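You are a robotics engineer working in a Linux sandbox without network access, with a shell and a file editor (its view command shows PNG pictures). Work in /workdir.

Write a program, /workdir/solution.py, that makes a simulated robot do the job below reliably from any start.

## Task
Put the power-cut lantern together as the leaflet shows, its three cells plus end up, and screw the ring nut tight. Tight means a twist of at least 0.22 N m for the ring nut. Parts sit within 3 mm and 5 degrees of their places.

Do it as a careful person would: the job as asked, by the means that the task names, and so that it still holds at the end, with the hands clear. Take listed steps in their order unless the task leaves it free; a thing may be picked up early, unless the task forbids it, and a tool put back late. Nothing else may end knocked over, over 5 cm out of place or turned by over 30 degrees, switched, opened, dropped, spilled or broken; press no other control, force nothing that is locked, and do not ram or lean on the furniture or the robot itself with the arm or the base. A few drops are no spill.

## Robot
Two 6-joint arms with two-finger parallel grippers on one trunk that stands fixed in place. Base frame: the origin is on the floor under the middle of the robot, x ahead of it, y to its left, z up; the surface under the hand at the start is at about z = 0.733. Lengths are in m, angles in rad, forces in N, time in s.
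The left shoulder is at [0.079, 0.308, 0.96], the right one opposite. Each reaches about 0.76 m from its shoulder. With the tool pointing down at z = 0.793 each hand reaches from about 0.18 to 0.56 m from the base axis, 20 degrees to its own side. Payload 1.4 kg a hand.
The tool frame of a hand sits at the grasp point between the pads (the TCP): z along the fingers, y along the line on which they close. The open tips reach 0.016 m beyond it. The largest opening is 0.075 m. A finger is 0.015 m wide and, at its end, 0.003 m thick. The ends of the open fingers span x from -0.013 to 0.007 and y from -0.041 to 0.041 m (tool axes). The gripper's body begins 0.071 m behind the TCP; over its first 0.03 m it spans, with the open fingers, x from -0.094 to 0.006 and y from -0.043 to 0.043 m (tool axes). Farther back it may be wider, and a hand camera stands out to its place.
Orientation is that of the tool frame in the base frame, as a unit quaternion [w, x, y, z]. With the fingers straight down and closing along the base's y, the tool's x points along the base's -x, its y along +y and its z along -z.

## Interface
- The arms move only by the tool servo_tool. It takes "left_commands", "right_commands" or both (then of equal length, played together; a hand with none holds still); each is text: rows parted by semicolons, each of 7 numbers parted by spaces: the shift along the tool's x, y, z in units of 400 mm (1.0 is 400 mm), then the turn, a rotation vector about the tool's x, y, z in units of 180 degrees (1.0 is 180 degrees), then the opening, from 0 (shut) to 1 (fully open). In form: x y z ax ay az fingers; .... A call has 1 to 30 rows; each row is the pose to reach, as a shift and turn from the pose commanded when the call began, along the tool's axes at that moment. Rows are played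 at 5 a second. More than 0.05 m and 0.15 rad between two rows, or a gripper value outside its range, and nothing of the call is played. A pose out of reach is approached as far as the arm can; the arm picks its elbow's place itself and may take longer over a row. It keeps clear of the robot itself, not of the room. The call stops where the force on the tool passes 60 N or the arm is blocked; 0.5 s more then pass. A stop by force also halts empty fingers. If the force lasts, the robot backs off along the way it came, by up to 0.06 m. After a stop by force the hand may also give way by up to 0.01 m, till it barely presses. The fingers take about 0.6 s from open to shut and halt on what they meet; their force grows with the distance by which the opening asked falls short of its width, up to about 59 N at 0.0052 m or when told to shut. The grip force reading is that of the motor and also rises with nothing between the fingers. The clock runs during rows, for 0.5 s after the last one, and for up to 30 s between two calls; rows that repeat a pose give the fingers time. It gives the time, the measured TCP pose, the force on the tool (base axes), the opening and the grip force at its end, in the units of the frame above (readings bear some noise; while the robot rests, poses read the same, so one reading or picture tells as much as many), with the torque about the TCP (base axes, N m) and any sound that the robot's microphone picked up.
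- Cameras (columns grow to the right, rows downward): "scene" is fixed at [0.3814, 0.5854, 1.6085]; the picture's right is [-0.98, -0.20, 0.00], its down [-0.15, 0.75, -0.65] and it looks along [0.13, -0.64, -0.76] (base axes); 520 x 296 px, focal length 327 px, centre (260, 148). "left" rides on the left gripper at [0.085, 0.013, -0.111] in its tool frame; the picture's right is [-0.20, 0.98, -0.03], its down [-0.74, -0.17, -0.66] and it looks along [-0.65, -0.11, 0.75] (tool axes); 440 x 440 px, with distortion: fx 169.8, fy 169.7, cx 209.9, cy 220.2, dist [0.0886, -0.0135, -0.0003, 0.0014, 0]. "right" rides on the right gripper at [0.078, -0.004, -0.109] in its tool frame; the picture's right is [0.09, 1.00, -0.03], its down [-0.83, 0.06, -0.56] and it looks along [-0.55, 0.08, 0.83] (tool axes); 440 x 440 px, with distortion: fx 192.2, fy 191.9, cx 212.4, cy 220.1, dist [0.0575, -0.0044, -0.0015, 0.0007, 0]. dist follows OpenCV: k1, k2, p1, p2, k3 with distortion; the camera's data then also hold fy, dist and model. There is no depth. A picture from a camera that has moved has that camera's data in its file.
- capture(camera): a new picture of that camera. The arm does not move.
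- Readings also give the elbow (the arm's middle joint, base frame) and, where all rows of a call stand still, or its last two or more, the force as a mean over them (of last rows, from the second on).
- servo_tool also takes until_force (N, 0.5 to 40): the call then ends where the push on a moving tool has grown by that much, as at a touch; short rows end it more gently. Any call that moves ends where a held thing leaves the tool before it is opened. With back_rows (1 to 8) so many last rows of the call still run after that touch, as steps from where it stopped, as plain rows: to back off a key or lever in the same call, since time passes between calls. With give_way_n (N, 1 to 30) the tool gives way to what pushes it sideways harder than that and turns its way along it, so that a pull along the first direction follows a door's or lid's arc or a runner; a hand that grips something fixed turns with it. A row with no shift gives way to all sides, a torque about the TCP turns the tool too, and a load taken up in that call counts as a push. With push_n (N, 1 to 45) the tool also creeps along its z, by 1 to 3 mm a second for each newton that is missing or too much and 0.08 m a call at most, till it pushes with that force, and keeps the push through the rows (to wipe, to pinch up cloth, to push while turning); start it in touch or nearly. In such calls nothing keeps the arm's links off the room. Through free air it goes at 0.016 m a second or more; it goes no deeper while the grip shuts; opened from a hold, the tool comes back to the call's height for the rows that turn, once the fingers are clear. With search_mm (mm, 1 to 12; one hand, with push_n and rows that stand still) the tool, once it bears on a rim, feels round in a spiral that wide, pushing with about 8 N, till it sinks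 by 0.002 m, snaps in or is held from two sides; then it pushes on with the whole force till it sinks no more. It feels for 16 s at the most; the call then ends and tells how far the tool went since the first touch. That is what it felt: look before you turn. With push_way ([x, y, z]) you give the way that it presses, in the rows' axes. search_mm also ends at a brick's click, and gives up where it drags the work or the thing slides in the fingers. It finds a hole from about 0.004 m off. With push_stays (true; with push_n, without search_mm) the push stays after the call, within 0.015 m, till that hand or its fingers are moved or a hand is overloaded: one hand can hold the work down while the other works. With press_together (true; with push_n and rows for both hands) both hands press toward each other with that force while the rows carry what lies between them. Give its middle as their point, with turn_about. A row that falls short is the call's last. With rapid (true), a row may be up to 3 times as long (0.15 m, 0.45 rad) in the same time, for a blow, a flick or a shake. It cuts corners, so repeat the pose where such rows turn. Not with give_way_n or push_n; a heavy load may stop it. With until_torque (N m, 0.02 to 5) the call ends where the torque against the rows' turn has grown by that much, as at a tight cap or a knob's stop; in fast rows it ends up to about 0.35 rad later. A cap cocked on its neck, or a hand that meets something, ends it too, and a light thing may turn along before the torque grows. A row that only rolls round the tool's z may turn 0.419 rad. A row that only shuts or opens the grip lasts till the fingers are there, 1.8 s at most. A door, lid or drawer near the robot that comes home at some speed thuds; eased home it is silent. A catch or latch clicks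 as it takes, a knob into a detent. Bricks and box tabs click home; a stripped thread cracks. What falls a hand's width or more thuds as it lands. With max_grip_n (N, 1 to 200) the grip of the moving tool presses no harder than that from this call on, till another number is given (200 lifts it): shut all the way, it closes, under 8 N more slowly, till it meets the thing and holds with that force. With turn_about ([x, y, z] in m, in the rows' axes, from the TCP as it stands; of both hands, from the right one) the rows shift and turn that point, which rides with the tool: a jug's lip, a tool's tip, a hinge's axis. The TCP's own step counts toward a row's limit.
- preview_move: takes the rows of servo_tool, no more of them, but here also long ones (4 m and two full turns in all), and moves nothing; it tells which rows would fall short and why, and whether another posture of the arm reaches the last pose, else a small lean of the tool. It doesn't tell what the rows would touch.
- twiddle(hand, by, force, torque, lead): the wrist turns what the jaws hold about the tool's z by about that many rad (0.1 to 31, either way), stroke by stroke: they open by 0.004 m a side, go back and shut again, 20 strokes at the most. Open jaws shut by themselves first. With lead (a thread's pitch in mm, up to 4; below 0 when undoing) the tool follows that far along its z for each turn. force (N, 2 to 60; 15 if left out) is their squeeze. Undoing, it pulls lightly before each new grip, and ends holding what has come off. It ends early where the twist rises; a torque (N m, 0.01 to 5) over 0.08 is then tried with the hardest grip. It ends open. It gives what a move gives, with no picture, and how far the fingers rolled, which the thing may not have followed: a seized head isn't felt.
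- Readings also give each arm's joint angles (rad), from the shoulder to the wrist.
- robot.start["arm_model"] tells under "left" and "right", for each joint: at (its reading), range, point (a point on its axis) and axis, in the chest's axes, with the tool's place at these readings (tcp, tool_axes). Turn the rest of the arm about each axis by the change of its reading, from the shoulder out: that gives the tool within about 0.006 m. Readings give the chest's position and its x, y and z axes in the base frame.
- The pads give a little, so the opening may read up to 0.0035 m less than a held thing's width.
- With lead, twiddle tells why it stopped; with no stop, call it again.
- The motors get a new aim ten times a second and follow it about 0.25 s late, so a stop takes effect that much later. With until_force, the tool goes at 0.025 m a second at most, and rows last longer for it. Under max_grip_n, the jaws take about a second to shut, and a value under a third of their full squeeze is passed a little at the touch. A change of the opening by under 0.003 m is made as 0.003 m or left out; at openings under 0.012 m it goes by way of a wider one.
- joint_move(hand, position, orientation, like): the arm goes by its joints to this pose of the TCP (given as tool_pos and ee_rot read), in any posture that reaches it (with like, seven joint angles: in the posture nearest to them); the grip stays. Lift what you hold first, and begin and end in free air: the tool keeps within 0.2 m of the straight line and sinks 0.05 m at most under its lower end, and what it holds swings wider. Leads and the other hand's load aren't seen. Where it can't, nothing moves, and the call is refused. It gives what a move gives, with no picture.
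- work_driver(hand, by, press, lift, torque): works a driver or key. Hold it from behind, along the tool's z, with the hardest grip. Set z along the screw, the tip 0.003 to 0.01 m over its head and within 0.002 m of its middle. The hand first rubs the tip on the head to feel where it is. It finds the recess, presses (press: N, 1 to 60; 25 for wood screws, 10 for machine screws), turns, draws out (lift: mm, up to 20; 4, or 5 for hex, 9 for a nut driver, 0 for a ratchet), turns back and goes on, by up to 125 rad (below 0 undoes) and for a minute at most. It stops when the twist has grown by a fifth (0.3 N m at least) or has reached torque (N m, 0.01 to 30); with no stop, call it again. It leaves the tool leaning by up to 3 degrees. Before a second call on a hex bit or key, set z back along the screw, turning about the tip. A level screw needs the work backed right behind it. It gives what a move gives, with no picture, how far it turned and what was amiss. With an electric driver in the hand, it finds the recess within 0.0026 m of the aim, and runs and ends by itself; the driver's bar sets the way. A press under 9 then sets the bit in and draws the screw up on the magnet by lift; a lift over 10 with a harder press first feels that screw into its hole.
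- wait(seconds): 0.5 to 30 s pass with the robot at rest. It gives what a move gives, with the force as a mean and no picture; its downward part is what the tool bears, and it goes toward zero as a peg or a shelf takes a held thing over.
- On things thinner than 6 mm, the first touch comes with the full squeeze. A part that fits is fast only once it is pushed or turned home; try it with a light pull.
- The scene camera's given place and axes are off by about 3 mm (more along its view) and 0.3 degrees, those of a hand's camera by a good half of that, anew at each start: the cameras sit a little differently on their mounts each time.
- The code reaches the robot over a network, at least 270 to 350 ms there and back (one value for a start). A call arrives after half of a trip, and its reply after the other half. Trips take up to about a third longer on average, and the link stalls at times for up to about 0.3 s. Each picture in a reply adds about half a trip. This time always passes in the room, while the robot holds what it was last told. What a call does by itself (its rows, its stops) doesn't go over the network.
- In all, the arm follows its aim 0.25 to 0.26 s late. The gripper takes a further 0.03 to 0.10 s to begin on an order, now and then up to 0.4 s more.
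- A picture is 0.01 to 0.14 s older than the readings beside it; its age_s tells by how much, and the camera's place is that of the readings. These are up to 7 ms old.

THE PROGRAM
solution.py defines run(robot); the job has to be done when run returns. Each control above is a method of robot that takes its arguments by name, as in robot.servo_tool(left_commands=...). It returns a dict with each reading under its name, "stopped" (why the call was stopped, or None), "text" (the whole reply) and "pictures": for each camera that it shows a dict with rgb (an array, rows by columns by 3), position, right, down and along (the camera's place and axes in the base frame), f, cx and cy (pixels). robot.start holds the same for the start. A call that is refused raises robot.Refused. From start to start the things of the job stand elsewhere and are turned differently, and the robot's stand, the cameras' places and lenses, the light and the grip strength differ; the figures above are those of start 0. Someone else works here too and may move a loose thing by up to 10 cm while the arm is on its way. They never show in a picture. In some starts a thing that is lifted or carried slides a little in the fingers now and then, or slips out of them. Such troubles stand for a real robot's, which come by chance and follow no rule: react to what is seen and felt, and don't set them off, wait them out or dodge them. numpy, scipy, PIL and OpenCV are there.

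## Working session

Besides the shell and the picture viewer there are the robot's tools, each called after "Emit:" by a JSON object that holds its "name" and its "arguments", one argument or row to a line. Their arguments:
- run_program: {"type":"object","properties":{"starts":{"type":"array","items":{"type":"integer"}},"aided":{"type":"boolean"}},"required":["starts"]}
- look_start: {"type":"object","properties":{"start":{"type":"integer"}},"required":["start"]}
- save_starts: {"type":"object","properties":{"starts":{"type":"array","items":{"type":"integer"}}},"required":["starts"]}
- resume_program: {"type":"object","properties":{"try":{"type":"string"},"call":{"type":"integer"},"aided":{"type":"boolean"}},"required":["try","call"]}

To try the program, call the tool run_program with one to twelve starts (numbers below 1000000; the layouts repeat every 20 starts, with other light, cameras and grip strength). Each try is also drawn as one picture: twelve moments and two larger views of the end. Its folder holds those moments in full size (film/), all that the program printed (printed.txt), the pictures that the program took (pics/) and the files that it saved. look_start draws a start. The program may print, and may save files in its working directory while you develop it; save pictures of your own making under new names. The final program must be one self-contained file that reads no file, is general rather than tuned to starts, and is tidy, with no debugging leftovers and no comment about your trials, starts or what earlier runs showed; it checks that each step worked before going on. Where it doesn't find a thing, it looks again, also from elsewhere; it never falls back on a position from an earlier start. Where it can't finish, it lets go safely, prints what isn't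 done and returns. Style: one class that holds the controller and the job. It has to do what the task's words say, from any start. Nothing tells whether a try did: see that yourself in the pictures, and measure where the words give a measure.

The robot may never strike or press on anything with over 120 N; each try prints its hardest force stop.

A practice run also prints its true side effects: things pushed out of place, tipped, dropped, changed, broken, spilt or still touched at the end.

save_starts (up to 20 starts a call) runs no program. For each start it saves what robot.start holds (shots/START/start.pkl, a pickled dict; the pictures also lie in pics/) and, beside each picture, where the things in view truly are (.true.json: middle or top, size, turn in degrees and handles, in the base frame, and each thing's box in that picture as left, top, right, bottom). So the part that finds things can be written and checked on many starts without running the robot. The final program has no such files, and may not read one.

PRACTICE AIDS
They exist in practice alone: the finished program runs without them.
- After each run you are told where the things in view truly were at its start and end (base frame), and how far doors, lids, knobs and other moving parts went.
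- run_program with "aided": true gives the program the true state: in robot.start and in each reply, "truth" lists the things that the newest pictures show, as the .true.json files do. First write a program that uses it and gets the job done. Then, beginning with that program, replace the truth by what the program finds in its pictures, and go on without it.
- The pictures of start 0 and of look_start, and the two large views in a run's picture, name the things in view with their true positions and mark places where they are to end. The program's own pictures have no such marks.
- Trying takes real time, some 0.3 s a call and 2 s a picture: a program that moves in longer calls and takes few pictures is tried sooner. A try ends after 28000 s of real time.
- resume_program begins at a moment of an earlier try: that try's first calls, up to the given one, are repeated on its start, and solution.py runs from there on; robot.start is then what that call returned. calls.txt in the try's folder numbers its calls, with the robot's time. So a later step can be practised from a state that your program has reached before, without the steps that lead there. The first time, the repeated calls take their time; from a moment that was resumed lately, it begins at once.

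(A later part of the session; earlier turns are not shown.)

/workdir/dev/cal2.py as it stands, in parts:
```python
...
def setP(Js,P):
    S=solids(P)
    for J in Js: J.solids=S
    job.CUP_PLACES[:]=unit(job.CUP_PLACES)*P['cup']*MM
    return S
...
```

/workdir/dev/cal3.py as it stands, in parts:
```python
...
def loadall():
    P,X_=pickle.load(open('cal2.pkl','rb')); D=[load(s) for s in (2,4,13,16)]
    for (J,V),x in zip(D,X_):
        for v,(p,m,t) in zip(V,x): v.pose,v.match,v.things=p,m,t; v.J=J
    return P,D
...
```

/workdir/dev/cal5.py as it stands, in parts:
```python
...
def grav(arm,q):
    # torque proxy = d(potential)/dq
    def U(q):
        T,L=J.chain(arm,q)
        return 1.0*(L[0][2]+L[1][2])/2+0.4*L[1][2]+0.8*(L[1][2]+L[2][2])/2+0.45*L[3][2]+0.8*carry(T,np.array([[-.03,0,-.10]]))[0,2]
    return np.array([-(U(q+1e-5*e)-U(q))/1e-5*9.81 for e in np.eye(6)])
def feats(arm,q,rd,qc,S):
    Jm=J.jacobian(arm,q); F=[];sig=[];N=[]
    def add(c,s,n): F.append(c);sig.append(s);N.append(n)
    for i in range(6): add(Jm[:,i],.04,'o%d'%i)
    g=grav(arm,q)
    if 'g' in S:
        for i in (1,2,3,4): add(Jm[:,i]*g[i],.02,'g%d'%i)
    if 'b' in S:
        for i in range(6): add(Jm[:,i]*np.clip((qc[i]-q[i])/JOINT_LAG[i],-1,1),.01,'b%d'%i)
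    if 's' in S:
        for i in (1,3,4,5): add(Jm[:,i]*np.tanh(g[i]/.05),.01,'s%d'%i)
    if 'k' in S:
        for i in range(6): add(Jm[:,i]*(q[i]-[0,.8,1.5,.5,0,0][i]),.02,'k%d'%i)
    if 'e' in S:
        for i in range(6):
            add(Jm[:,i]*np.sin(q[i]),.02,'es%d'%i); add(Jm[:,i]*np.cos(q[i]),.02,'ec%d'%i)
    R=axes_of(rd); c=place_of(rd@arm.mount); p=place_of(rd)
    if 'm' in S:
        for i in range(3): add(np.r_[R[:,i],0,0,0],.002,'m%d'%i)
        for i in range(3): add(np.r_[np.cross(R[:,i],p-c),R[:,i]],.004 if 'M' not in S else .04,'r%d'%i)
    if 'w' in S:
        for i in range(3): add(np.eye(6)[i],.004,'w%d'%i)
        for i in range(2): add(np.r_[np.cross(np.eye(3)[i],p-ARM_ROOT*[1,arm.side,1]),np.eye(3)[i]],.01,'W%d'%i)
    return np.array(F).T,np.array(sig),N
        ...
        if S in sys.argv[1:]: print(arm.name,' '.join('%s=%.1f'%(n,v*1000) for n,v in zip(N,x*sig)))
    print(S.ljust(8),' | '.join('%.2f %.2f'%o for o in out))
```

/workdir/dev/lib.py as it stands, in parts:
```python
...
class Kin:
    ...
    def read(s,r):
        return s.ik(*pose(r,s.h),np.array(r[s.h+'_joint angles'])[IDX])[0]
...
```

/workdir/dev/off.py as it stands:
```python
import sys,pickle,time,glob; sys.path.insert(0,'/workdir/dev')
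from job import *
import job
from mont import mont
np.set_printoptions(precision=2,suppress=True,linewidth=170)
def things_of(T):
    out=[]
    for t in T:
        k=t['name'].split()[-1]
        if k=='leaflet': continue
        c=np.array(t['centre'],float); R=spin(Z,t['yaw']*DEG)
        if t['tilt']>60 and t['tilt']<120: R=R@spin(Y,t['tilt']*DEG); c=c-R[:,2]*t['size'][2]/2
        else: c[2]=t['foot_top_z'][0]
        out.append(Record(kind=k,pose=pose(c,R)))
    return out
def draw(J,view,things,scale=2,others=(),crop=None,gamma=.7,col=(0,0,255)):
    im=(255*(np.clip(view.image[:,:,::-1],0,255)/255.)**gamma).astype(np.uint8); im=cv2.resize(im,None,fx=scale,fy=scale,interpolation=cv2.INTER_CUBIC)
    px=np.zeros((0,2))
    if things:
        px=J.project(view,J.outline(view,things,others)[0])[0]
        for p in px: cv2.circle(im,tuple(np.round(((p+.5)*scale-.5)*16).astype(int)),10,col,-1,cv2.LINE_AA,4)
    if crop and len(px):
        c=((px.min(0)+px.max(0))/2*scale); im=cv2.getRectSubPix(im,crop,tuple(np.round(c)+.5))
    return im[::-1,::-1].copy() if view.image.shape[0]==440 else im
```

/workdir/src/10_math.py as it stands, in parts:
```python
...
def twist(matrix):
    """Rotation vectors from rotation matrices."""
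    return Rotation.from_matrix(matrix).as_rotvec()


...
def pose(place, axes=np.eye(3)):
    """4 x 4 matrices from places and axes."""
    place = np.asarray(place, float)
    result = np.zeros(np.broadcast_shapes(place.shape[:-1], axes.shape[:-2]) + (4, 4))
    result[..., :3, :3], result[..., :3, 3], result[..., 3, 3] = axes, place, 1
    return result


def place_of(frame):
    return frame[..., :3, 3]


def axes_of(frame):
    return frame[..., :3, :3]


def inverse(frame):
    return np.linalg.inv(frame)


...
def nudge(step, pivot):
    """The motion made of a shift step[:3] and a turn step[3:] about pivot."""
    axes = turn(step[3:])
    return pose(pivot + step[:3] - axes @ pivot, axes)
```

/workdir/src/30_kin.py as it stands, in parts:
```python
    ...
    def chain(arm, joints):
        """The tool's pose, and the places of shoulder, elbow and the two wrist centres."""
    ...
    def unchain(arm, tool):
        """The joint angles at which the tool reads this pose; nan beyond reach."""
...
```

```bash
cd /workdir/dev; sed -i "s/for S in ('m',.*/for S in ('w','gw','bw','gbw','mw','mgw','mbw','mgbw','mgbsw','mgbkw','mgbskw'):/; s/np.eye(6)\[i\],.004/np.eye(6)[i],.02/; s/add(Jm\[:,i\],.04/add(Jm[:,i],.06/" cal5.py; OMP_NUM_THREADS=1 python3 cal5.py mgbw mgbsw mgbkw
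```

```text
w        1.76 0.28 | 1.32 0.27 | 1.86 0.27 | 1.99 0.27 | 1.62 0.33 | 3.24 0.26 | 1.97 0.28 | 1.77 0.33
gw       1.63 0.24 | 1.20 0.23 | 1.83 0.22 | 2.18 0.26 | 1.81 0.25 | 3.22 0.25 | 1.56 0.25 | 1.55 0.30
bw       0.86 0.21 | 1.00 0.17 | 1.18 0.16 | 1.81 0.19 | 0.97 0.20 | 2.65 0.22 | 1.95 0.22 | 1.62 0.18
gbw      0.88 0.17 | 0.85 0.13 | 1.01 0.13 | 1.92 0.18 | 0.97 0.15 | 2.65 0.22 | 1.51 0.15 | 1.49 0.17
mw       1.76 0.24 | 1.15 0.21 | 1.69 0.24 | 1.39 0.21 | 1.32 0.23 | 2.18 0.21 | 1.36 0.26 | 1.48 0.26
mgw      1.69 0.21 | 0.87 0.22 | 1.55 0.21 | 1.31 0.23 | 1.31 0.20 | 2.30 0.22 | 1.22 0.24 | 1.33 0.27
mbw      0.72 0.14 | 0.70 0.13 | 0.87 0.15 | 0.86 0.16 | 0.72 0.16 | 2.12 0.17 | 0.86 0.20 | 1.04 0.15
left o0=-6.2 o1=-14.0 o2=5.9 o3=-5.2 o4=21.0 o5=92.0 g1=1.3 g2=-0.2 g3=4.3 g4=10.6 b0=-3.3 b1=-1.7 b2=-0.3 b3=-0.5 b4=-2.4 b5=-1.7 m0=-1.1 m1=0.4 m2=-0.1 r0=1.5 r1=3.9 r2=0.2 w0=-1.3 w1=-6.2 w2=-0.7 W0=2.5 W1=-3.9
right o0=1.5 o1=7.2 o2=4.7 o3=13.5 o4=-12.0 o5=-18.5 g1=0.7 g2=0.4 g3=8.5 g4=12.6 b0=-3.2 b1=-1.3 b2=-0.6 b3=-1.1 b4=-2.4 b5=-1.5 m0=0.3 m1=0.9 m2=-0.9 r0=-0.5 r1=0.9 r2=-0.6 w0=4.8 w1=2.1 w2=-1.0 W0=-1.0 W1=-18.9
left o0=6.2 o1=-6.9 o2=0.7 o3=16.0 o4=-21.2 o5=3.4 g1=1.1 g2=0.8 g3=4.4 g4=10.0 b0=-3.6 b1=-2.0 b2=-1.1 b3=-1.9 b4=-2.9 b5=-1.6 m0=-1.1 m1=1.1 m2=0.9 r0=1.0 r1=0.8 r2=-0.6 w0=3.7 w1=-0.1 w2=-3.2 W0=4.5 W1=-12.8
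right o0=-0.6 o1=1.4 o2=-8.8 o3=-51.6 o4=-6.2 o5=-18.7 g1=1.1 g2=1.6 g3=6.5 g4=8.7 b0=-3.2 b1=-1.1 b2=-0.6 b3=-1.2 b4=-2.4 b5=-1.5 m0=-1.2 m1=-2.4 m2=1.9 r0=0.2 r1=1.8 r2=1.1 w0=-13.1 w1=1.4 w2=1.1 W0=1.2 W1=-12.6
left o0=-9.6 o1=2.5 o2=8.1 o3=-11.7 o4=29.7 o5=22.1 g1=1.0 g2=0.7 g3=5.7 g4=5.8 b0=-3.4 b1=-1.6 b2=-0.3 b3=-1.0 b4=-3.0 b5=-1.4 m0=-0.1 m1=-0.8 m2=1.0 r0=0.5 r1=3.8 r2=0.5 w0=-0.4 w1=-2.7 w2=0.6 W0=4.7 W1=-18.8
right o0=9.0 o1=6.8 o2=-25.1 o3=148.4 o4=-6.3 o5=-63.3 g1=-0.1 g2=1.2 g3=-9.2 g4=10.0 b0=-3.0 b1=-4.0 b2=-1.5 b3=-9.2 b4=-1.4 b5=-1.1 m0=0.1 m1=-1.4 m2=0.4 r0=3.2 r1=3.1 r2=0.4 w0=25.1 w1=-1.6 w2=-9.5 W0=6.1 W1=-5.0
left o0=-6.6 o1=-2.5 o2=-0.0 o3=42.3 o4=16.2 o5=23.2 g1=0.9 g2=0.2 g3=9.6 g4=5.8 b0=-3.7 b1=-2.4 b2=-0.6 b3=-0.9 b4=-3.4 b5=-1.6 m0=1.1 m1=-0.5 m2=-3.4 r0=-1.7 r1=-0.1 r2=0.4 w0=10.7 w1=-0.1 w2=-4.3 W0=-0.7 W1=-10.8
right o0=1.3 o1=4.2 o2=0.7 o3=-25.8 o4=-12.5 o5=-11.3 g1=0.9 g2=0.6 g3=5.4 g4=3.1 b0=-3.2 b1=-1.3 b2=-0.8 b3=-1.4 b4=-2.6 b5=-1.2 m0=-1.8 m1=-1.9 m2=-1.5 r0=-2.3 r1=1.1 r2=1.0 w0=-5.9 w1=2.1 w2=-0.6 W0=0.4 W1=-18.1
mgbw     0.62 0.13 | 0.58 0.12 | 0.64 0.12 | 0.86 0.16 | 0.71 0.12 | 2.37 0.17 | 0.81 0.15 | 0.98 0.15
left o0=-6.4 o1=-13.7 o2=6.0 o3=-5.1 o4=21.0 o5=91.9 g1=1.3 g2=-0.1 g3=4.4 g4=6.0 b0=-3.3 b1=-1.7 b2=-0.3 b3=-0.5 b4=-2.4 b5=-1.7 s1=-0.4 s3=0.0 s4=0.8 s5=-0.5 m0=-1.1 m1=0.4 m2=-0.0 r0=1.5 r1=3.7 r2=0.2 w0=-1.3 w1=-6.1 w2=-0.7 W0=2.4 W1=-4.0
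right o0=2.0 o1=6.2 o2=8.2 o3=12.2 o4=-11.5 o5=-18.2 g1=0.8 g2=-0.3 g3=5.9 g4=8.1 b0=-3.2 b1=-1.7 b2=-0.4 b3=-0.7 b4=-2.5 b5=-1.4 s1=0.2 s3=2.8 s4=1.1 s5=-0.3 m0=0.3 m1=0.9 m2=-0.9 r0=0.2 r1=0.6 r2=-0.6 w0=5.0 w1=1.9 w2=-0.9 W0=-1.2 W1=-18.7
left o0=6.1 o1=-6.8 o2=1.3 o3=13.1 o4=-21.3 o5=3.3 g1=1.1 g2=0.7 g3=4.1 g4=7.6 b0=-3.7 b1=-2.0 b2=-1.0 b3=-1.8 b4=-2.8 b5=-1.6 s1=-0.2 s3=3.3 s4=0.7 s5=1.5 m0=-1.1 m1=1.1 m2=0.9 r0=1.0 r1=0.5 r2=-0.6 w0=3.7 w1=-0.1 w2=-3.2 W0=4.7 W1=-12.7
right o0=-0.1 o1=1.1 o2=-6.9 o3=-53.1 o4=-6.1 o5=-18.4 g1=1.1 g2=1.4 g3=4.5 g4=4.8 b0=-3.2 b1=-1.1 b2=-0.6 b3=-1.0 b4=-2.5 b5=-1.4 s1=0.0 s3=2.2 s4=1.0 s5=-0.5 m0=-1.2 m1=-2.4 m2=2.0 r0=0.5 r1=1.5 r2=1.1 w0=-12.9 w1=1.3 w2=1.4 W0=1.1 W1=-12.6
left o0=-9.6 o1=2.4 o2=8.2 o3=-11.3 o4=29.6 o5=22.1 g1=1.0 g2=0.7 g3=5.7 g4=3.8 b0=-3.3 b1=-1.6 b2=-0.3 b3=-1.0 b4=-2.8 b5=-1.3 s1=0.1 s3=-0.3 s4=0.6 s5=-0.0 m0=-0.2 m1=-0.8 m2=1.0 r0=0.5 r1=3.6 r2=0.5 w0=-0.4 w1=-2.7 w2=0.6 W0=4.7 W1=-18.9
right o0=9.1 o1=6.0 o2=-19.6 o3=146.8 o4=-5.2 o5=-63.3 g1=-0.1 g2=0.3 g3=-11.4 g4=4.2 b0=-2.9 b1=-4.3 b2=-1.8 b3=-9.4 b4=-1.6 b5=-0.9 s1=0.2 s3=2.9 s4=1.3 s5=0.6 m0=0.2 m1=-1.5 m2=0.3 r0=4.0 r1=2.9 r2=0.4 w0=25.4 w1=-1.7 w2=-9.3 W0=5.5 W1=-5.3
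left o0=-6.5 o1=-2.7 o2=2.5 o3=41.7 o4=15.6 o5=23.4 g1=1.0 g2=-0.3 g3=7.4 g4=4.8 b0=-3.7 b1=-2.4 b2=-0.5 b3=-0.7 b4=-3.3 b5=-1.5 s1=-0.1 s3=1.6 s4=0.6 s5=-1.5 m0=1.2 m1=-0.5 m2=-3.3 r0=-2.0 r1=0.1 r2=0.4 w0=10.7 w1=-0.2 w2=-4.2 W0=-0.8 W1=-11.1
right o0=1.1 o1=4.2 o2=0.8 o3=-27.3 o4=-12.4 o5=-11.5 g1=1.0 g2=0.6 g3=4.3 g4=0.7 b0=-3.3 b1=-1.2 b2=-0.6 b3=-1.2 b4=-2.7 b5=-1.1 s1=0.1 s3=2.2 s4=0.5 s5=0.5 m0=-1.7 m1=-1.9 m2=-1.4 r0=-2.4 r1=0.9 r2=1.0 w0=-6.0 w1=2.2 w2=-0.5 W0=0.4 W1=-18.1
mgbsw    0.58 0.13 | 0.57 0.11 | 0.64 0.11 | 0.81 0.14 | 0.69 0.14 | 2.22 0.19 | 0.77 0.14 | 0.99 0.15
left o0=-5.0 o1=-21.6 o2=9.6 o3=-5.8 o4=20.2 o5=91.5 g1=2.0 g2=-0.5 g3=5.1 g4=-2.6 b0=-3.4 b1=-1.7 b2=-0.5 b3=-0.8 b4=-2.4 b5=-2.0 k0=2.4 k1=-3.3 k2=1.8 k3=1.7 k4=-5.2 k5=1.3 m0=-1.1 m1=0.3 m2=0.4 r0=1.3 r1=3.1 r2=0.2 w0=-1.0 w1=-6.2 w2=-0.3 W0=2.8 W1=-4.5
right o0=1.3 o1=15.8 o2=4.3 o3=13.5 o4=-11.9 o5=-18.6 g1=-0.3 g2=0.7 g3=8.9 g4=5.7 b0=-3.2 b1=-1.3 b2=-0.5 b3=-1.1 b4=-2.4 b5=-1.6 k0=0.2 k1=5.6 k2=-1.2 k3=-0.5 k4=-3.2 k5=0.2 m0=0.3 m1=0.9 m2=-0.9 r0=-0.5 r1=0.3 r2=-0.6 w0=4.9 w1=2.2 w2=-1.0 W0=-1.0 W1=-18.9
left o0=6.0 o1=-2.8 o2=-5.3 o3=17.7 o4=-21.3 o5=3.4 g1=0.8 g2=2.0 g3=2.7 g4=0.8 b0=-3.6 b1=-2.1 b2=-1.2 b3=-1.8 b4=-2.7 b5=-1.3 k0=0.1 k1=3.5 k2=1.3 k3=-0.4 k4=-3.4 k5=-0.7 m0=-1.1 m1=1.1 m2=1.0 r0=0.8 r1=0.8 r2=-0.6 w0=3.6 w1=0.0 w2=-3.3 W0=4.5 W1=-12.7
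right o0=0.7 o1=16.6 o2=-4.9 o3=-56.4 o4=-5.6 o5=-18.2 g1=-0.4 g2=0.8 g3=12.0 g4=3.2 b0=-2.9 b1=-1.1 b2=-0.5 b3=-1.6 b4=-2.3 b5=-1.7 k0=-2.4 k1=8.7 k2=0.1 k3=4.4 k4=-3.5 k5=0.4 m0=-1.3 m1=-2.4 m2=1.9 r0=0.6 r1=0.8 r2=1.1 w0=-13.1 w1=1.3 w2=1.5 W0=0.8 W1=-13.0
left o0=-8.2 o1=7.3 o2=8.6 o3=-12.2 o4=29.1 o5=21.9 g1=0.4 g2=1.1 g3=6.3 g4=-1.5 b0=-3.4 b1=-1.6 b2=-0.3 b3=-1.1 b4=-2.9 b5=-1.6 k0=1.8 k1=3.7 k2=-0.6 k3=0.1 k4=-3.4 k5=1.5 m0=-0.1 m1=-0.9 m2=1.3 r0=0.4 r1=2.8 r2=0.5 w0=-0.1 w1=-2.9 w2=0.9 W0=5.2 W1=-19.0
right o0=9.0 o1=7.3 o2=-17.7 o3=152.0 o4=-5.8 o5=-62.4 g1=-1.0 g2=1.3 g3=-9.2 g4=1.1 b0=-3.0 b1=-3.4 b2=-0.6 b3=-7.3 b4=-1.4 b5=-1.9 k0=1.1 k1=-3.2 k2=-14.7 k3=-11.4 k4=-4.2 k5=1.6 m0=0.3 m1=-1.7 m2=-0.5 r0=3.5 r1=1.6 r2=0.5 w0=25.9 w1=-1.0 w2=-9.9 W0=5.4 W1=-5.1
left o0=-6.5 o1=-9.8 o2=5.0 o3=40.9 o4=16.2 o5=23.0 g1=1.7 g2=-1.0 g3=12.5 g4=2.1 b0=-3.8 b1=-2.4 b2=-0.7 b3=-0.9 b4=-3.5 b5=-1.8 k0=0.6 k1=-4.9 k2=0.5 k3=2.2 k4=-2.1 k5=0.5 m0=1.1 m1=-0.5 m2=-3.2 r0=-1.8 r1=-0.6 r2=0.4 w0=10.8 w1=-0.1 w2=-4.3 W0=-0.9 W1=-11.1
right o0=1.5 o1=-6.1 o2=4.7 o3=-29.8 o4=-11.4 o5=-10.4 g1=2.4 g2=-0.4 g3=8.2 g4=3.6 b0=-3.4 b1=-1.7 b2=-1.3 b3=-1.8 b4=-2.6 b5=-1.0 k0=1.5 k1=-2.9 k2=8.6 k3=7.7 k4=-1.0 k5=-0.4 m0=-1.6 m1=-1.9 m2=-0.4 r0=-1.4 r1=1.2 r2=1.0 w0=-5.5 w1=1.5 w2=0.5 W0=0.2 W1=-18.7
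mgbkw    0.69 0.12 | 0.60 0.12 | 0.64 0.12 | 0.76 0.15 | 0.70 0.12 | 1.95 0.17 | 0.79 0.15 | 0.83 0.16
mgbskw   0.69 0.12 | 0.54 0.11 | 0.63 0.11 | 0.71 0.14 | 0.70 0.12 | 2.06 0.17 | 0.73 0.14 | 0.82 0.16
```

```bash
cd /workdir/dev; cat > cal6.py <<'EOF'
from cal5 import *
from scipy.optimize import least_squares
G=[np.array([grav(d[0],q) for q in d[1]]) for d in D]
SG=np.r_[[.06]*6,[.002]*3,[.004]*3,[.02]*3,[.02]*2]
def model(arm,x,c,Q,g,b):
    T=J.chain(arm,Q+x[:6]+c[:6]*g+c[6:12]*b+c[12:18]*np.tanh(g/.08))[0]
    return nudge(np.r_[x[12:17],0],ARM_ROOT*[1,arm.side,1])@T@nudge(x[6:12],place_of(arm.mount))
def res(v,show=False):
    c=v[:18]*.01; out=[v]
    for k,(arm,Q,T,Rd,QC) in enumerate(D):
        x=v[18+17*k:][:17]*SG; M=model(arm,x,c,Q,G[k],np.clip((QC-Q)/JOINT_LAG,-1,1))
        r=np.c_[(place_of(M)-place_of(T))/.0005,twist(axes_of(M)@np.swapaxes(axes_of(T),1,2))/.0015]; out.append(r.ravel())
        if show:
            q=arm.command[None]; M0=model(arm,x,c,q,grav(arm,q[0]),0)
            print(arm.name.ljust(5),'%.2f %.2f'%(np.median(norm(r[:,:3],axis=1))*.5,np.median(norm(r[:,3:],axis=1))*.0015/DEG),np.round(x*1000,1),'at start',(place_of(M0)-place_of(J.chain(arm,q)[0]))*1000)
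            for p in ([.3,.3,.95],[.4,.15,.79],[.35,0.3,.8]):
                q=J.unchain(arm,pose(np.array(p)*[1,arm.side,1],TOOL_DOWN))[None];  print('     ',p,(place_of(model(arm,x,c,q,grav(arm,q[0]),0))-place_of(J.chain(arm,q)[0]))*1000,end='')
            print()
    if show: print(c.reshape(3,6)*1000)
    return np.concatenate(out)
s=least_squares(res,np.zeros(18+17*8),loss='soft_l1',f_scale=2); res(s.x,True)
print([np.abs(g).max(0) for g in G][:2],[np.abs(g).mean(0) for g in G][:2])
EOF
OMP_NUM_THREADS=1 timeout 500 python3 cal6.py
```

```text
left  0.59 0.14 [ -6.6 -11.4   2.5  -8.2  20.9  92.   -0.6   0.2   0.7   2.3   4.6   0.2  -1.5  -5.7  -0.6   2.9  -5.6] at start [[ 0.45 -1.03 -0.82]]
      [0.3, 0.3, 0.95] [[ 0.35  0.15 -0.05]]      [0.4, 0.15, 0.79] [[ 1.47 -0.71 -0.72]]      [0.35, 0.3, 0.8] [[1.47 0.26 0.27]]
right 0.47 0.13 [  2.    5.2   5.5  12.3 -12.1 -18.4   0.    0.9  -1.6   2.    3.4  -0.6   5.1   2.1  -2.    0.5 -21. ] at start [[ 1.21 -0.94  0.53]]
      [0.3, 0.3, 0.95] [[0.47 0.49 1.06]]      [0.4, 0.15, 0.79] [[ 1.9  -1.9   0.49]]      [0.35, 0.3, 0.8] [[1.06 0.65 1.48]]
left  0.64 0.14 [  6.2  -4.4   3.2  11.2 -21.3   2.4  -1.2   1.3   1.2   1.    1.3  -0.6   3.5   0.   -2.4   4.5 -14.2] at start [[ 0.81  0.84 -1.14]]
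      [0.3, 0.3, 0.95] [[ 1.22 -0.69 -0.99]]      [0.4, 0.15, 0.79] [[ 2.3   2.68 -1.26]]      [0.35, 0.3, 0.8] [[ 2.51  0.29 -0.55]]
right 0.88 0.15 [  1.1   2.9  -3.1 -54.5  -6.6 -17.2  -1.4  -2.6   2.2  -1.1   1.7   1.1 -13.1   0.8   1.4   1.2 -13.1] at start [[ -0.62 -11.04  -1.74]]
      [0.3, 0.3, 0.95] [[ 2.53 -3.33 -1.04]]      [0.4, 0.15, 0.79] [[ 2.31  1.44 -2.11]]      [0.35, 0.3, 0.8] [[ 3.34 -3.09 -1.38]]
left  0.67 0.15 [-11.1   1.9  10.8 -14.4  30.4  20.2  -0.1  -1.    1.7   0.7   5.7   0.5   0.   -2.5   1.3   4.2 -19.2] at start [[-0.41 -0.34 -0.28]]
      [0.3, 0.3, 0.95] [[ 0.31 -0.13 -0.89]]      [0.4, 0.15, 0.79] [[ 0.9   0.12 -1.98]]      [0.35, 0.3, 0.8] [[ 0.46 -0.02 -0.11]]
right 2.82 0.22 [ 10.8  -3.9 -14.3 143.8  -5.7 -62.1   0.1  -1.6   0.3   6.2   1.9   0.5  28.5  -1.5 -11.3   4.8  -9.8] at start [[ -1.21 -14.42   0.73]]
      [0.3, 0.3, 0.95] [[-1.72 -5.32  0.8 ]]      [0.4, 0.15, 0.79] [[  1.19 -14.33   0.39]]      [0.35, 0.3, 0.8] [[ 1.01 -4.05  0.15]]
left  0.84 0.16 [ -7.1  -5.1  -0.3  44.5  15.7  23.9   1.   -0.2  -3.9  -0.8  -1.4   0.2  11.1  -0.2  -5.4  -1.3 -10.6] at start [[-0.03  1.22  2.98]]
      [0.3, 0.3, 0.95] [[0.1  1.64 2.97]]      [0.4, 0.15, 0.79] [[1.77 4.65 2.54]]      [0.35, 0.3, 0.8] [[1.4  1.09 3.1 ]]
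right 1.16 0.15 [  0.6   4.8   0.1 -26.5 -12.4 -13.   -1.8  -1.7  -1.3  -2.7  -1.3   0.8  -6.3   2.2  -0.5   0.5 -17.6] at start [[ 0.66 -3.91  1.2 ]]
      [0.3, 0.3, 0.95] [[ 2.17 -1.68  1.61]]      [0.4, 0.15, 0.79] [[ 3.08 -0.07  0.65]]      [0.35, 0.3, 0.8] [[ 2.98 -1.57  1.58]]
[[ 0.    1.07  0.48  3.9   3.91  0.53]
 [-3.27 -1.77 -0.39 -0.58 -2.23 -0.63]
 [ 0.   -0.28  0.12  2.66  1.22  7.  ]]
[array([ 0.  , 10.47,  4.78,  1.03,  0.21,  0.  ]), array([ 0.  , 10.29,  4.83,  1.02,  0.33,  0.  ])] [array([0.  , 7.92, 4.43, 0.52, 0.08, 0.  ]), array([0.  , 6.91, 4.26, 0.38, 0.13, 0.  ])]
```

```bash
cd /workdir/dev; python3 - <<'EOF'
s=open('cal6.py').read()
s=s.replace("    T=J.chain(arm,Q+x[:6]","    Q=J.unchain(arm,pose(x[12:15])@J.chain(arm,Q)[0])\n    T=J.chain(arm,Q+x[:6]").replace("np.r_[x[12:17],0]","np.r_[0,0,0,x[15:17],0]")
open('cal7.py','w').write(s)
EOF
OMP_NUM_THREADS=1 timeout 500 python3 cal7.py
cat >> cal6.py <<'EOF'
v=s.x;k=5;arm,Q,T,Rd,QC=D[k];x=v[18+17*k:][:17]*SG; M=model(arm,x,v[:18]*.01,Q,G[k],np.clip((QC-Q)/JOINT_LAG,-1,1))
print(np.c_[Q,(place_of(T)-place_of(Rd))*1000,(place_of(M)-place_of(T))*1000])
EOF
OMP_NUM_THREADS=1 timeout 500 python3 cal6.py | tail -19
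```

```text
left  0.60 0.15 [ -6.7 -11.9   3.1  -8.1  21.1  92.   -0.6   0.2   0.7   2.4   4.7   0.2  -1.5  -5.7  -0.6   3.   -5.3] at start [[ 0.47 -1.06 -0.82]]
      [0.3, 0.3, 0.95] [[ 0.37  0.12 -0.08]]      [0.4, 0.15, 0.79] [[ 1.42 -0.74 -0.75]]      [0.35, 0.3, 0.8] [[1.42 0.22 0.23]]
right 0.44 0.13 [  2.1   5.3   5.9  12.4 -12.1 -18.4   0.    0.9  -1.6   1.9   3.4  -0.6   5.1   2.   -2.1   0.7 -21.4] at start [[ 1.24 -0.93  0.52]]
      [0.3, 0.3, 0.95] [[0.51 0.47 1.05]]      [0.4, 0.15, 0.79] [[ 1.92 -1.88  0.44]]      [0.35, 0.3, 0.8] [[1.08 0.66 1.43]]
left  0.63 0.14 [  6.1  -4.7   3.6  11.3 -21.3   2.4  -1.2   1.3   1.2   0.9   1.3  -0.6   3.5   0.   -2.5   4.5 -14.3] at start [[ 0.87  0.85 -1.15]]
      [0.3, 0.3, 0.95] [[ 1.28 -0.67 -1.  ]]      [0.4, 0.15, 0.79] [[ 2.35  2.69 -1.3 ]]      [0.35, 0.3, 0.8] [[ 2.55  0.3  -0.58]]
right 0.87 0.15 [  1.1   2.8  -2.  -54.5  -7.  -17.4  -1.4  -2.6   2.2  -1.2   1.7   1.1 -12.9   0.8   1.4   1.4 -13.9] at start [[ -0.78 -11.24  -1.81]]
      [0.3, 0.3, 0.95] [[ 2.54 -3.39 -1.13]]      [0.4, 0.15, 0.79] [[ 2.33  1.43 -2.08]]      [0.35, 0.3, 0.8] [[ 3.32 -3.14 -1.4 ]]
left  0.69 0.15 [-11.2   1.6  11.5 -14.5  30.4  20.1  -0.   -1.    1.8   0.7   5.8   0.5   0.1  -2.4   1.5   4.1 -19.2] at start [[-0.43 -0.3  -0.3 ]]
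      [0.3, 0.3, 0.95] [[ 0.29 -0.1  -0.9 ]]      [0.4, 0.15, 0.79] [[ 0.83  0.13 -2.01]]      [0.35, 0.3, 0.8] [[ 0.36  0.   -0.15]]
right 2.63 0.21 [ 10.1   3.8 -16.9 149.2  -6.7 -63.2   0.1  -1.6  -0.    6.2   1.5   0.5  28.7  -1.8 -13.5   5.  -19.9] at start [[ -1.36 -13.98   0.84]]
      [0.3, 0.3, 0.95] [[-1.55 -5.36  0.91]]      [0.4, 0.15, 0.79] [[  1.58 -14.38   0.44]]      [0.35, 0.3, 0.8] [[ 1.64 -4.11  0.18]]
left  0.82 0.16 [ -7.   -4.4   0.6  44.4  16.1  24.    1.   -0.2  -3.8  -0.7  -1.4   0.3  11.2  -0.1  -5.5  -1.6 -12. ] at start [[0.01 1.24 2.98]]
      [0.3, 0.3, 0.95] [[0.13 1.66 2.97]]      [0.4, 0.15, 0.79] [[1.79 4.65 2.54]]      [0.35, 0.3, 0.8] [[1.4  1.07 3.1 ]]
right 1.18 0.15 [  0.7   4.2   0.8 -26.4 -12.7 -13.   -1.8  -1.7  -1.3  -2.9  -1.2   0.8  -6.2   2.2  -0.5   0.5 -17.5] at start [[ 0.66 -3.92  1.23]]
      [0.3, 0.3, 0.95] [[ 2.21 -1.66  1.59]]      [0.4, 0.15, 0.79] [[ 3.08 -0.06  0.65]]      [0.35, 0.3, 0.8] [[ 2.96 -1.57  1.57]]
[[ 0.    1.08  0.34  3.99  3.21  0.51]
 [-3.29 -1.79 -0.4  -0.59 -2.23 -0.65]
 [ 0.   -0.09  0.19  2.71  1.3   6.75]]
[array([ 0.  , 10.47,  4.78,  1.03,  0.21,  0.  ]), array([ 0.  , 10.29,  4.83,  1.02,  0.33,  0.  ])] [array([0.  , 7.92, 4.43, 0.52, 0.08, 0.  ]), array([0.  , 6.91, 4.26, 0.38, 0.13, 0.  ])]
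[[  0.24   0.72   1.12   1.24   0.3   -1.32  -7.97  -5.79  -5.34   9.15  -1.41  -0.35]
 [  0.51   0.18   1.48   1.13   0.22  -0.55   5.19 -18.44 -12.03  -2.8   -0.38   0.38]
 [  0.2    0.54   1.29   1.34   0.12  -1.68  -1.27  -2.34  -5.43   2.87   0.04  -0.56]
 [ -0.05   0.05   1.67   1.2    0.71  -1.23   3.84   0.95 -11.78  -2.95   0.16   0.98]
 [ -0.23   0.2    2.21   0.11   0.69  -0.73   6.77   4.96 -18.38   0.44   0.87  -0.68]
 [  0.18  -0.07   1.96   0.81   0.31  -0.55   1.51 -10.07 -15.07  -1.42   0.78   0.31]
 [  0.06   0.45   1.17   1.36   0.09  -0.49  -5.64  -3.27  -3.79   2.72  -0.62  -1.45]
 [  0.09   0.61   1.09   1.31   0.03  -0.28 -11.92  -6.18  -1.96   8.57  -1.4   -1.17]
 [  0.57   0.78   0.85   1.16  -0.09   0.23 -10.84 -19.5   -9.65  10.91  -2.44  -0.44]
 [  0.32   0.71   1.19   1.25  -0.    -1.59  -3.97  -4.66  -5.32   7.11  -0.1    0.45]
 [  0.07   0.1    2.11   0.24   0.64  -0.63   6.39  -3.08 -22.71  -0.68   0.9    1.18]
 [  0.2   -0.24   2.57  -0.1   -0.05   0.04   5.4   -8.79 -28.59  -0.48   0.69   1.38]
 [  0.21   0.44   1.22   1.41   0.25  -1.33   0.27  -5.07  -7.09  -0.08  -0.21   0.44]
 [  0.4    0.65   1.32   1.     0.16  -0.78  -2.31 -13.8   -5.18   5.09   0.02  -0.58]
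 [  0.48  -0.27   2.12   0.46  -0.02   0.02   6.9  -17.76 -24.64  -2.12   0.14   0.33]
 [ -0.2    0.12   1.66   1.36   0.49  -1.54   2.73   5.06  -5.36  -0.92   0.6   -0.29]
 [  0.11   0.04   1.93   1.     0.54  -1.24   3.56  -3.35  -9.86  -2.76  -0.04   0.56]
 [  0.21   0.48   1.38   1.34   0.05   0.92  -5.33 -10.08   2.05  -0.15   0.04  -1.31]
 [ -0.21  -0.08   1.63   1.16   0.09  -0.2   -2.98   2.02 -14.44  -1.39   0.37   0.46]]
```

```bash
cd /workdir/dev; cat > cal8.py <<'EOF'
exec(open('cal6.py').read().split('print([np.abs')[0].replace('res(s.x,True)','pass'))
import cal3
P,DD=cal3.loadall(); cal3.setP([d[0] for d in DD],P); v=s.x; ims=[]
for k in (5,3):
  JJ,V=DD[k//2]; arm=JJ.arms[k%2]; x=v[18+17*k:][:17]*SG
  for w in V:
    if w.arm is not arm: continue
    j=w.e['qc'][arm.name]; qc=np.array([-arm.side*j[0],j[1],j[2],j[3],arm.side*(j[4]-np.pi/2),-arm.side*j[5]])
    M=model(arm,x,v[:18]*.01,w.q[None],grav(arm,w.q),np.clip((qc-w.q)/JOINT_LAG,-1,1))[0]; w.pose=M@arm.mount
    th=[t for t in w.things if t.kind in('base','housing','hood','cell','tower')]
    for sp in (12,6):
        r=JJ.fit([w],th,np.diag([.01]*3+[.02]*3),place_of(w.pose),span=sp); w.pose=inverse(r.motion)@w.pose
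    T=w.pose@inverse(arm.mount); Rd=w.read@inverse(arm.mount)
    print(w.q,place_of(Rd),r.count,round(r.match,2),np.round((place_of(T)-place_of(M))/MM,1),np.round(twist(axes_of(T)@axes_of(M).T)/DEG,1),np.round((place_of(T)-place_of(Rd))/MM,1), np.round((qc-w.q)*1000))
EOF
OMP_NUM_THREADS=1 timeout 500 python3 cal8.py
```

```text
[ 0.24  0.72  1.12  1.24  0.3  -1.32] [ 0.5  -0.19  0.91] 709 0.57 [-9.2  1.5  0.4] [-0.2  0.   0.2] [-8.  -5.7 -5.3] [  9.  23. -18.  14.  13. -17.]
[ 0.51  0.18  1.48  1.13  0.22 -0.55] [ 0.37 -0.11  1.02] 491 0.66 [ 3.   0.3 -0.1] [ 0.1  0.2 -0. ] [  5.3 -18.6 -11.7] [  8. -31.  20. -21. -14.  14.]
[ 0.71  0.74  1.62  0.75 -0.91  1.55] [ 0.45 -0.11  0.81] 564 0.49 [ 2.3 -3.2  1.6] [-0.1  0.7 -0. ] [  7.  -22.3  -2.8] [  7.  24.  16. -18. -14.   8.]
[ 0.2   0.54  1.29  1.34  0.12 -1.68] [ 0.46 -0.24  0.94] 721 0.62 [-3.  -0.2  0. ] [0.  0.1 0.1] [-1.4 -2.5 -6. ] [-12. -32. -27.  20.  17. -18.]
[ 0.85  0.58  1.55  0.43 -0.62  0.72] [0.44 0.03 0.89] 667 0.61 [ 3.  -2.   0.6] [-0.2  0.2 -0. ] [ 11.3 -27.3 -16.1] [ 10.   2.  21. -31. -16.  12.]
[-0.05  0.05  1.67  1.2   0.71 -1.23] [ 0.38 -0.24  1.02] 533 0.6 [ 3.1 -0.5 -1.1] [ 0.1 -0.1 -0.1] [  4.    0.6 -11.9] [ -8. -25.  18.  17.  16. -10.]
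[-0.23  0.2   2.21  0.11  0.69 -0.73] [ 0.45 -0.31  0.88] 599 0.61 [-0.1 -1.   0.5] [-0.1  0.2 -0.2] [  7.1   4.8 -18.6] [ -7.  21.  17. -25. -13.  17.]
[ 0.18 -0.07  1.96  0.81  0.31 -0.55] [ 0.37 -0.22  0.97] 592 0.56 [ 1.6 -1.2 -0. ] [ 0.   0.1 -0.1] [  1.7 -10.5 -14.8] [  9. -28. -17.  16. -15.   6.]
[ 0.06  0.45  1.17  1.36  0.09 -0.49] [ 0.44 -0.28  1.  ] 458 0.61 [-2.7  0.3  1.5] [ 0.2  0.1 -0.1] [-5.6 -3.6 -3.8] [ -9.  24. -21.  14. -13.  13.]
[ 0.09  0.61  1.09  1.31  0.03 -0.28] [ 0.47 -0.27  0.96] 403 0.62 [-8.6  1.4  1.6] [-0.1 -0.   0.1] [-11.9  -6.2  -1.6] [ 11.  18. -11. -20. -17.  12.]
[ 0.57  0.78  0.85  1.16 -0.09  0.23] [ 0.48 -0.04  0.96] 744 0.65 [-10.5   2.2   0.9] [-0.1  0.5  0.3] [-10.4 -19.7  -9.2] [ 12.  22. -10. -29. -19.  13.]
[ 0.32  0.71  1.19  1.25 -0.   -1.59] [ 0.49 -0.2   0.9 ] 726 0.57 [-7.4  0.2 -0.7] [-0.1  0.3  0.3] [-4.3 -4.6 -5.6] [ -8. -41.  24.  11.  12. -16.]
[ 0.07  0.1   2.11  0.24  0.64 -0.63] [ 0.45 -0.19  0.93] 686 0.6 [ 0.8 -0.9 -1.3] [ 0.1 -0.  -0. ] [  6.5  -3.1 -22.8] [-12. -28.  17. -19.  19.  11.]
[ 0.82  0.95  0.48  1.39 -0.28  0.83] [0.42 0.07 0.97] 692 0.65 [-17.    5.1   0.7] [0.  0.1 0.4] [-14.2 -24.2 -10.8] [ 11.   9.  13.  79. -17.  14.]
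[ 0.2  -0.24  2.57 -0.1  -0.05  0.04] [ 0.39 -0.24  0.91] 653 0.6 [ 0.7 -0.8 -1.4] [ 0.1  0.1 -0.1] [  5.6  -9.  -28.6] [-10. -20.  18. -27.  12. -12.]
[ 0.56  0.76  0.98  1.14 -0.29  0.81] [ 0.48 -0.05  0.92] 846 0.67 [-7.5  0.4  0.7] [-0.1  0.3  0.2] [ -9.2 -20.8  -6.8] [  8.  30. -28.  21. -13.  11.]
[ 0.21  0.44  1.22  1.41  0.25 -1.33] [ 0.44 -0.22  0.99] 580 0.61 [ 0.1 -0.1 -0.4] [ 0.2 -0.4  0. ] [ 0.3 -5.4 -7.1] [-10. -32.  14.  33.  18. -13.]
[ 0.4   0.65  1.32  1.    0.16 -0.78] [ 0.47 -0.13  0.89] 636 0.58 [-5.  -0.   0.5] [-0.2  0.1  0.1] [ -2.3 -13.8  -5.3] [  8.  26.  16. -21. -14.  12.]
[ 0.48 -0.27  2.12  0.46 -0.02  0.02] [ 0.37 -0.14  1.01] 610 0.61 [ 2.6 -0.6 -0.1] [ 0.2  0.2 -0. ] [  7.3 -18.2 -24.4] [ 11. -25.  25. -28. -15.  12.]
[-0.2   0.12  1.66  1.36  0.49 -1.54] [ 0.36 -0.32  0.99] 453 0.62 [ 1.1 -0.8  0.6] [ 0.  -0.3 -0. ] [ 2.9  4.9 -5.1] [-13.  19. -22.  19.  20. -19.]
[ 0.56  0.44  1.84  0.61 -0.63  1.17] [ 0.43 -0.14  0.86] 580 0.59 [ 2.1 -2.4  1.5] [0.  0.2 0.1] [  2.2 -21.5  -7.5] [  9.  24.  19. -24. -14.  10.]
[ 0.62  0.54  1.65  0.8  -0.74  1.33] [ 0.44 -0.13  0.87] 577 0.6 [ 2.4 -1.8  1.2] [-0.   0.3  0.1] [  3.3 -21.5  -5.1] [ 12.  26. -22.  14. -20.  10.]
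[ 0.11  0.04  1.93  1.    0.54 -1.24] [ 0.36 -0.22  0.95] 597 0.55 [ 2.9 -0.7 -0.9] [ 0.3 -0.2  0.2] [  3.7  -4.1 -10.1] [-11. -26.  15.  11.  17. -14.]
[0.21 0.48 1.38 1.34 0.05 0.92] [ 0.4  -0.18  0.95] 406 0.63 [ 0.2 -0.2  1.2] [ 0.  -0.2 -0.3] [ -5.3 -10.2   1.9] [ 11.  21. -19.  13. -16.  16.]
[ 0.69  0.87  0.73  1.27 -0.46  1.04] [ 0.48 -0.01  0.95] 813 0.66 [-11.7   2.1   0.4] [-0.2  0.4  0.4] [-12.5 -22.4  -9.3] [ 12.  25. -14. -14. -17.  11.]
[ 0.6   0.48  2.12 -0.21 -0.61  0.55] [ 0.47 -0.11  0.83] 786 0.54 [-0.  -2.8  0.1] [-0.1  0.3  0.2] [  6.1 -17.8 -21.9] [ -9. -33.  20. -29. -13. -17.]
[-0.21 -0.08  1.63  1.16  0.09 -0.2 ] [ 0.36 -0.36  1.05] 502 0.61 [ 1.7 -0.7  0.1] [ 0.1 -0.  -0.1] [ -2.7   1.7 -13.9] [-11. -19. -24.  18.  16. -10.]
[ 0.42  0.92  0.76  1.33  0.28 -1.12] [ 0.51 -0.09  0.9 ] 822 0.62 [-0.5 -0.  -0.4] [-0.1 -0.  -0.1] [2.9 5.  0.7] [  8.  26. -18.  14.  17. -21.]
[ 0.71  0.44  1.16  1.16  0.15 -0.37] [ 0.38 -0.01  1.02] 514 0.68 [1.6 0.1 1.1] [-0.   0.2  0. ] [2.3 7.9 3.8] [  9. -35.  22. -27. -21.  21.]
[ 0.41  0.7   1.03  1.4   0.11 -1.46] [ 0.47 -0.15  0.94] 680 0.63 [-0.2  0.1 -0.2] [0.  0.1 0. ] [1.6 9.6 1.1] [-10.  31. -27.  22. -16. -21.]
[ 0.96  0.93  0.91  0.77 -0.68  0.83] [0.45 0.12 0.9 ] 654 0.6 [ 0.5 -1.2  0. ] [0.2 0.1 0.1] [-3.1  2.6  3.5] [  7.  34. -29. -15. -16.  15.]
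[ 0.26  0.06  1.69  0.94  0.61 -0.86] [ 0.39 -0.14  1.02] 479 0.67 [ 0.3 -0.6  1.3] [ 0.1  0.1 -0. ] [1.8 4.3 6.7] [ -9. -29.  23.  18.  18. -18.]
[ 0.07  0.2   2.25 -0.09  0.5  -0.46] [ 0.46 -0.21  0.88] 631 0.58 [ 0.5  0.  -0.3] [-0.   0.1  0. ] [1.4 1.1 9.3] [ -5.  15.  20. -27. -17.  20.]
[ 0.07  0.71  1.29  1.38  0.9  -1.85] [ 0.45 -0.17  0.91] 631 0.61 [0.7 0.4 0.3] [0.  0.  0.1] [ 3.3  3.  -0.6] [  8.  20. -16.  15.  20. -18.]
[ 0.47  0.06  1.84  0.72  0.17 -0.29] [ 0.38 -0.12  0.97] 604 0.63 [-0.2  0.6  0.9] [-0.2  0.1 -0.1] [1.7 4.1 6.4] [ 11. -27.  22. -29. -21.  18.]
[ 0.29  0.56  1.01  1.39  0.05 -0.27] [ 0.45 -0.18  1.  ] 643 0.64 [ 0.  -0.2 -0.6] [0.1 0.1 0.1] [1.9 3.4 0.8] [-10.  24. -23.  19. -19.  15.]
[ 0.16  1.22  0.7   1.33  0.7  -1.78] [ 0.54 -0.15  0.8 ] 517 0.49 [ 1.6  1.1 -3.6] [0.2 0.9 0.4] [ 4.   7.6 -3.9] [ -8.  28. -22.  -4.  20. -17.]
[ 0.3   0.76  0.86  1.41  0.01 -0.08] [ 0.47 -0.17  0.96] 611 0.62 [0.4 0.4 1. ] [0.  0.2 0.1] [ 3.   0.9 -0.5] [  8. -36.  17.  16. -22.  17.]
[ 0.5   0.97  0.73  1.45 -0.01 -1.41] [ 0.5  -0.11  0.9 ] 599 0.6 [-1.8 -0.7 -0.5] [ 0.  -0.1 -0. ] [ 0.8  7.  -0.9] [  7.  21. -17.  14. -17. -19.]
[ 0.34  0.19  2.03  0.11  0.46 -0.41] [ 0.46 -0.1   0.93] 607 0.62 [-0.1 -1.   0.3] [ 0.1  0.1 -0. ] [-0.2  3.2  8.8] [ -9. -29.  24. -31.  16.  22.]
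[ 0.53 -0.05  2.42 -0.1  -0.32  0.26] [ 0.4  -0.15  0.91] 660 0.61 [-0.2  0.3 -0.6] [-0.1  0.  -0.2] [-1.8  1.1  9.5] [ 11. -23.  15. -21. -21.  22.]
[ 0.43  0.61  0.98  1.44  0.22 -1.1 ] [ 0.45 -0.12  0.99] 689 0.64 [ 0.9 -0.1  0.3] [0.1 0.1 0. ] [2.7 7.9 1.6] [-13.  25. -27.  25.  23. -21.]
[ 0.57  0.91  0.88  1.15  0.13 -0.62] [ 0.48 -0.04  0.88] 816 0.62 [-0.3 -0.4  0.4] [-0.  0.  0.] [1.9 5.2 0.9] [ 10.  24. -16. -22. -22.  20.]
[ 0.74 -0.02  1.92  0.43 -0.2   0.2 ] [ 0.38 -0.04  1.  ] 498 0.66 [-0.5 -1.1 -0.4] [ 0.  -0.   0.1] [-2.2  2.9  8.3] [ 10. -28.  22. -26. -22.  16.]
[ 0.12  0.09  1.72  1.17  0.45 -1.19] [ 0.37 -0.23  0.98] 502 0.61 [-0.2 -0.8  0.9] [ 0.1  0.2 -0.1] [3.1 2.2 4.2] [-12.  20. -28.  23.  24. -19.]
[ 0.74  0.71  1.41  0.9  -0.65  1.37] [ 0.44 -0.04  0.85] 749 0.58 [ 1.4  0.2 -0.3] [ 0.1 -0.2 -0. ] [-2.7  2.8  1.3] [ 10.  23. -17. -26. -24.  19.]
[ 0.78  0.86  1.11  1.16 -0.75  1.53] [ 0.45 -0.03  0.87] 748 0.61 [ 0.5 -0.4 -0.9] [ 0.   0.2 -0.1] [-2.8  3.3  0.2] [  8.  29. -25.  17. -23.  16.]
[ 0.4   0.13  1.85  0.81  0.46 -0.91] [ 0.37 -0.12  0.94] 632 0.6 [ 0.6 -0.6  0.4] [0.1 0.1 0. ] [2.3 6.6 4.5] [-10. -30.  23. -23.  18. -20.]
[0.43 0.65 1.12 1.41 0.06 1.14] [ 0.41 -0.09  0.94] 641 0.63 [-1.   0.3 -0.6] [-0.   0.1 -0.1] [-2.3  2.3 -2.1] [  8.  20. -19.  16. -19.  16.]
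[ 0.19  0.7   0.9   1.2   0.   -0.01] [ 0.53 -0.21  0.97] 537 0.65 [-0.3 -0.2 -0.7] [ 0.2 -0.   0. ] [0.3 1.  2.2] [ -7.  19. -20. -21. -17. -21.]
[ 0.32  0.64  1.86 -0.05  0.86 -0.74] [ 0.48 -0.05  0.83] 831 0.46 [ 0.9  0.7 -0.3] [ 0.   0.6 -0.3] [2.  3.7 5.3] [ 12. -38.  20. -28.  18. -14.]
[ 0.3   0.11  1.61  0.79  0.34 -0.43] [ 0.44 -0.14  1.03] 530 0.68 [ 0.6 -0.3  0.7] [-0.1  0.2  0.1] [1.5 4.  7.7] [ -6. -23. -29.  21. -19.  21.]
[ 0.06  0.13  1.89  0.74  0.74 -1.04] [ 0.42 -0.19  0.95] 583 0.63 [ 1.1 -0.2  0.8] [-0.1  0.3  0. ] [2.9 2.6 6.7] [-12.  24.  14. -19.  25. -22.]
[-0.22 -0.08  1.64  1.16  0.09 -0.2 ] [ 0.36 -0.36  1.05] 440 0.63 [ 0.8  0.5 -0.1] [0. 0. 0.] [ 1.  -4.4  4. ] [ -6. -21. -28.  24. -18.  19.]
```

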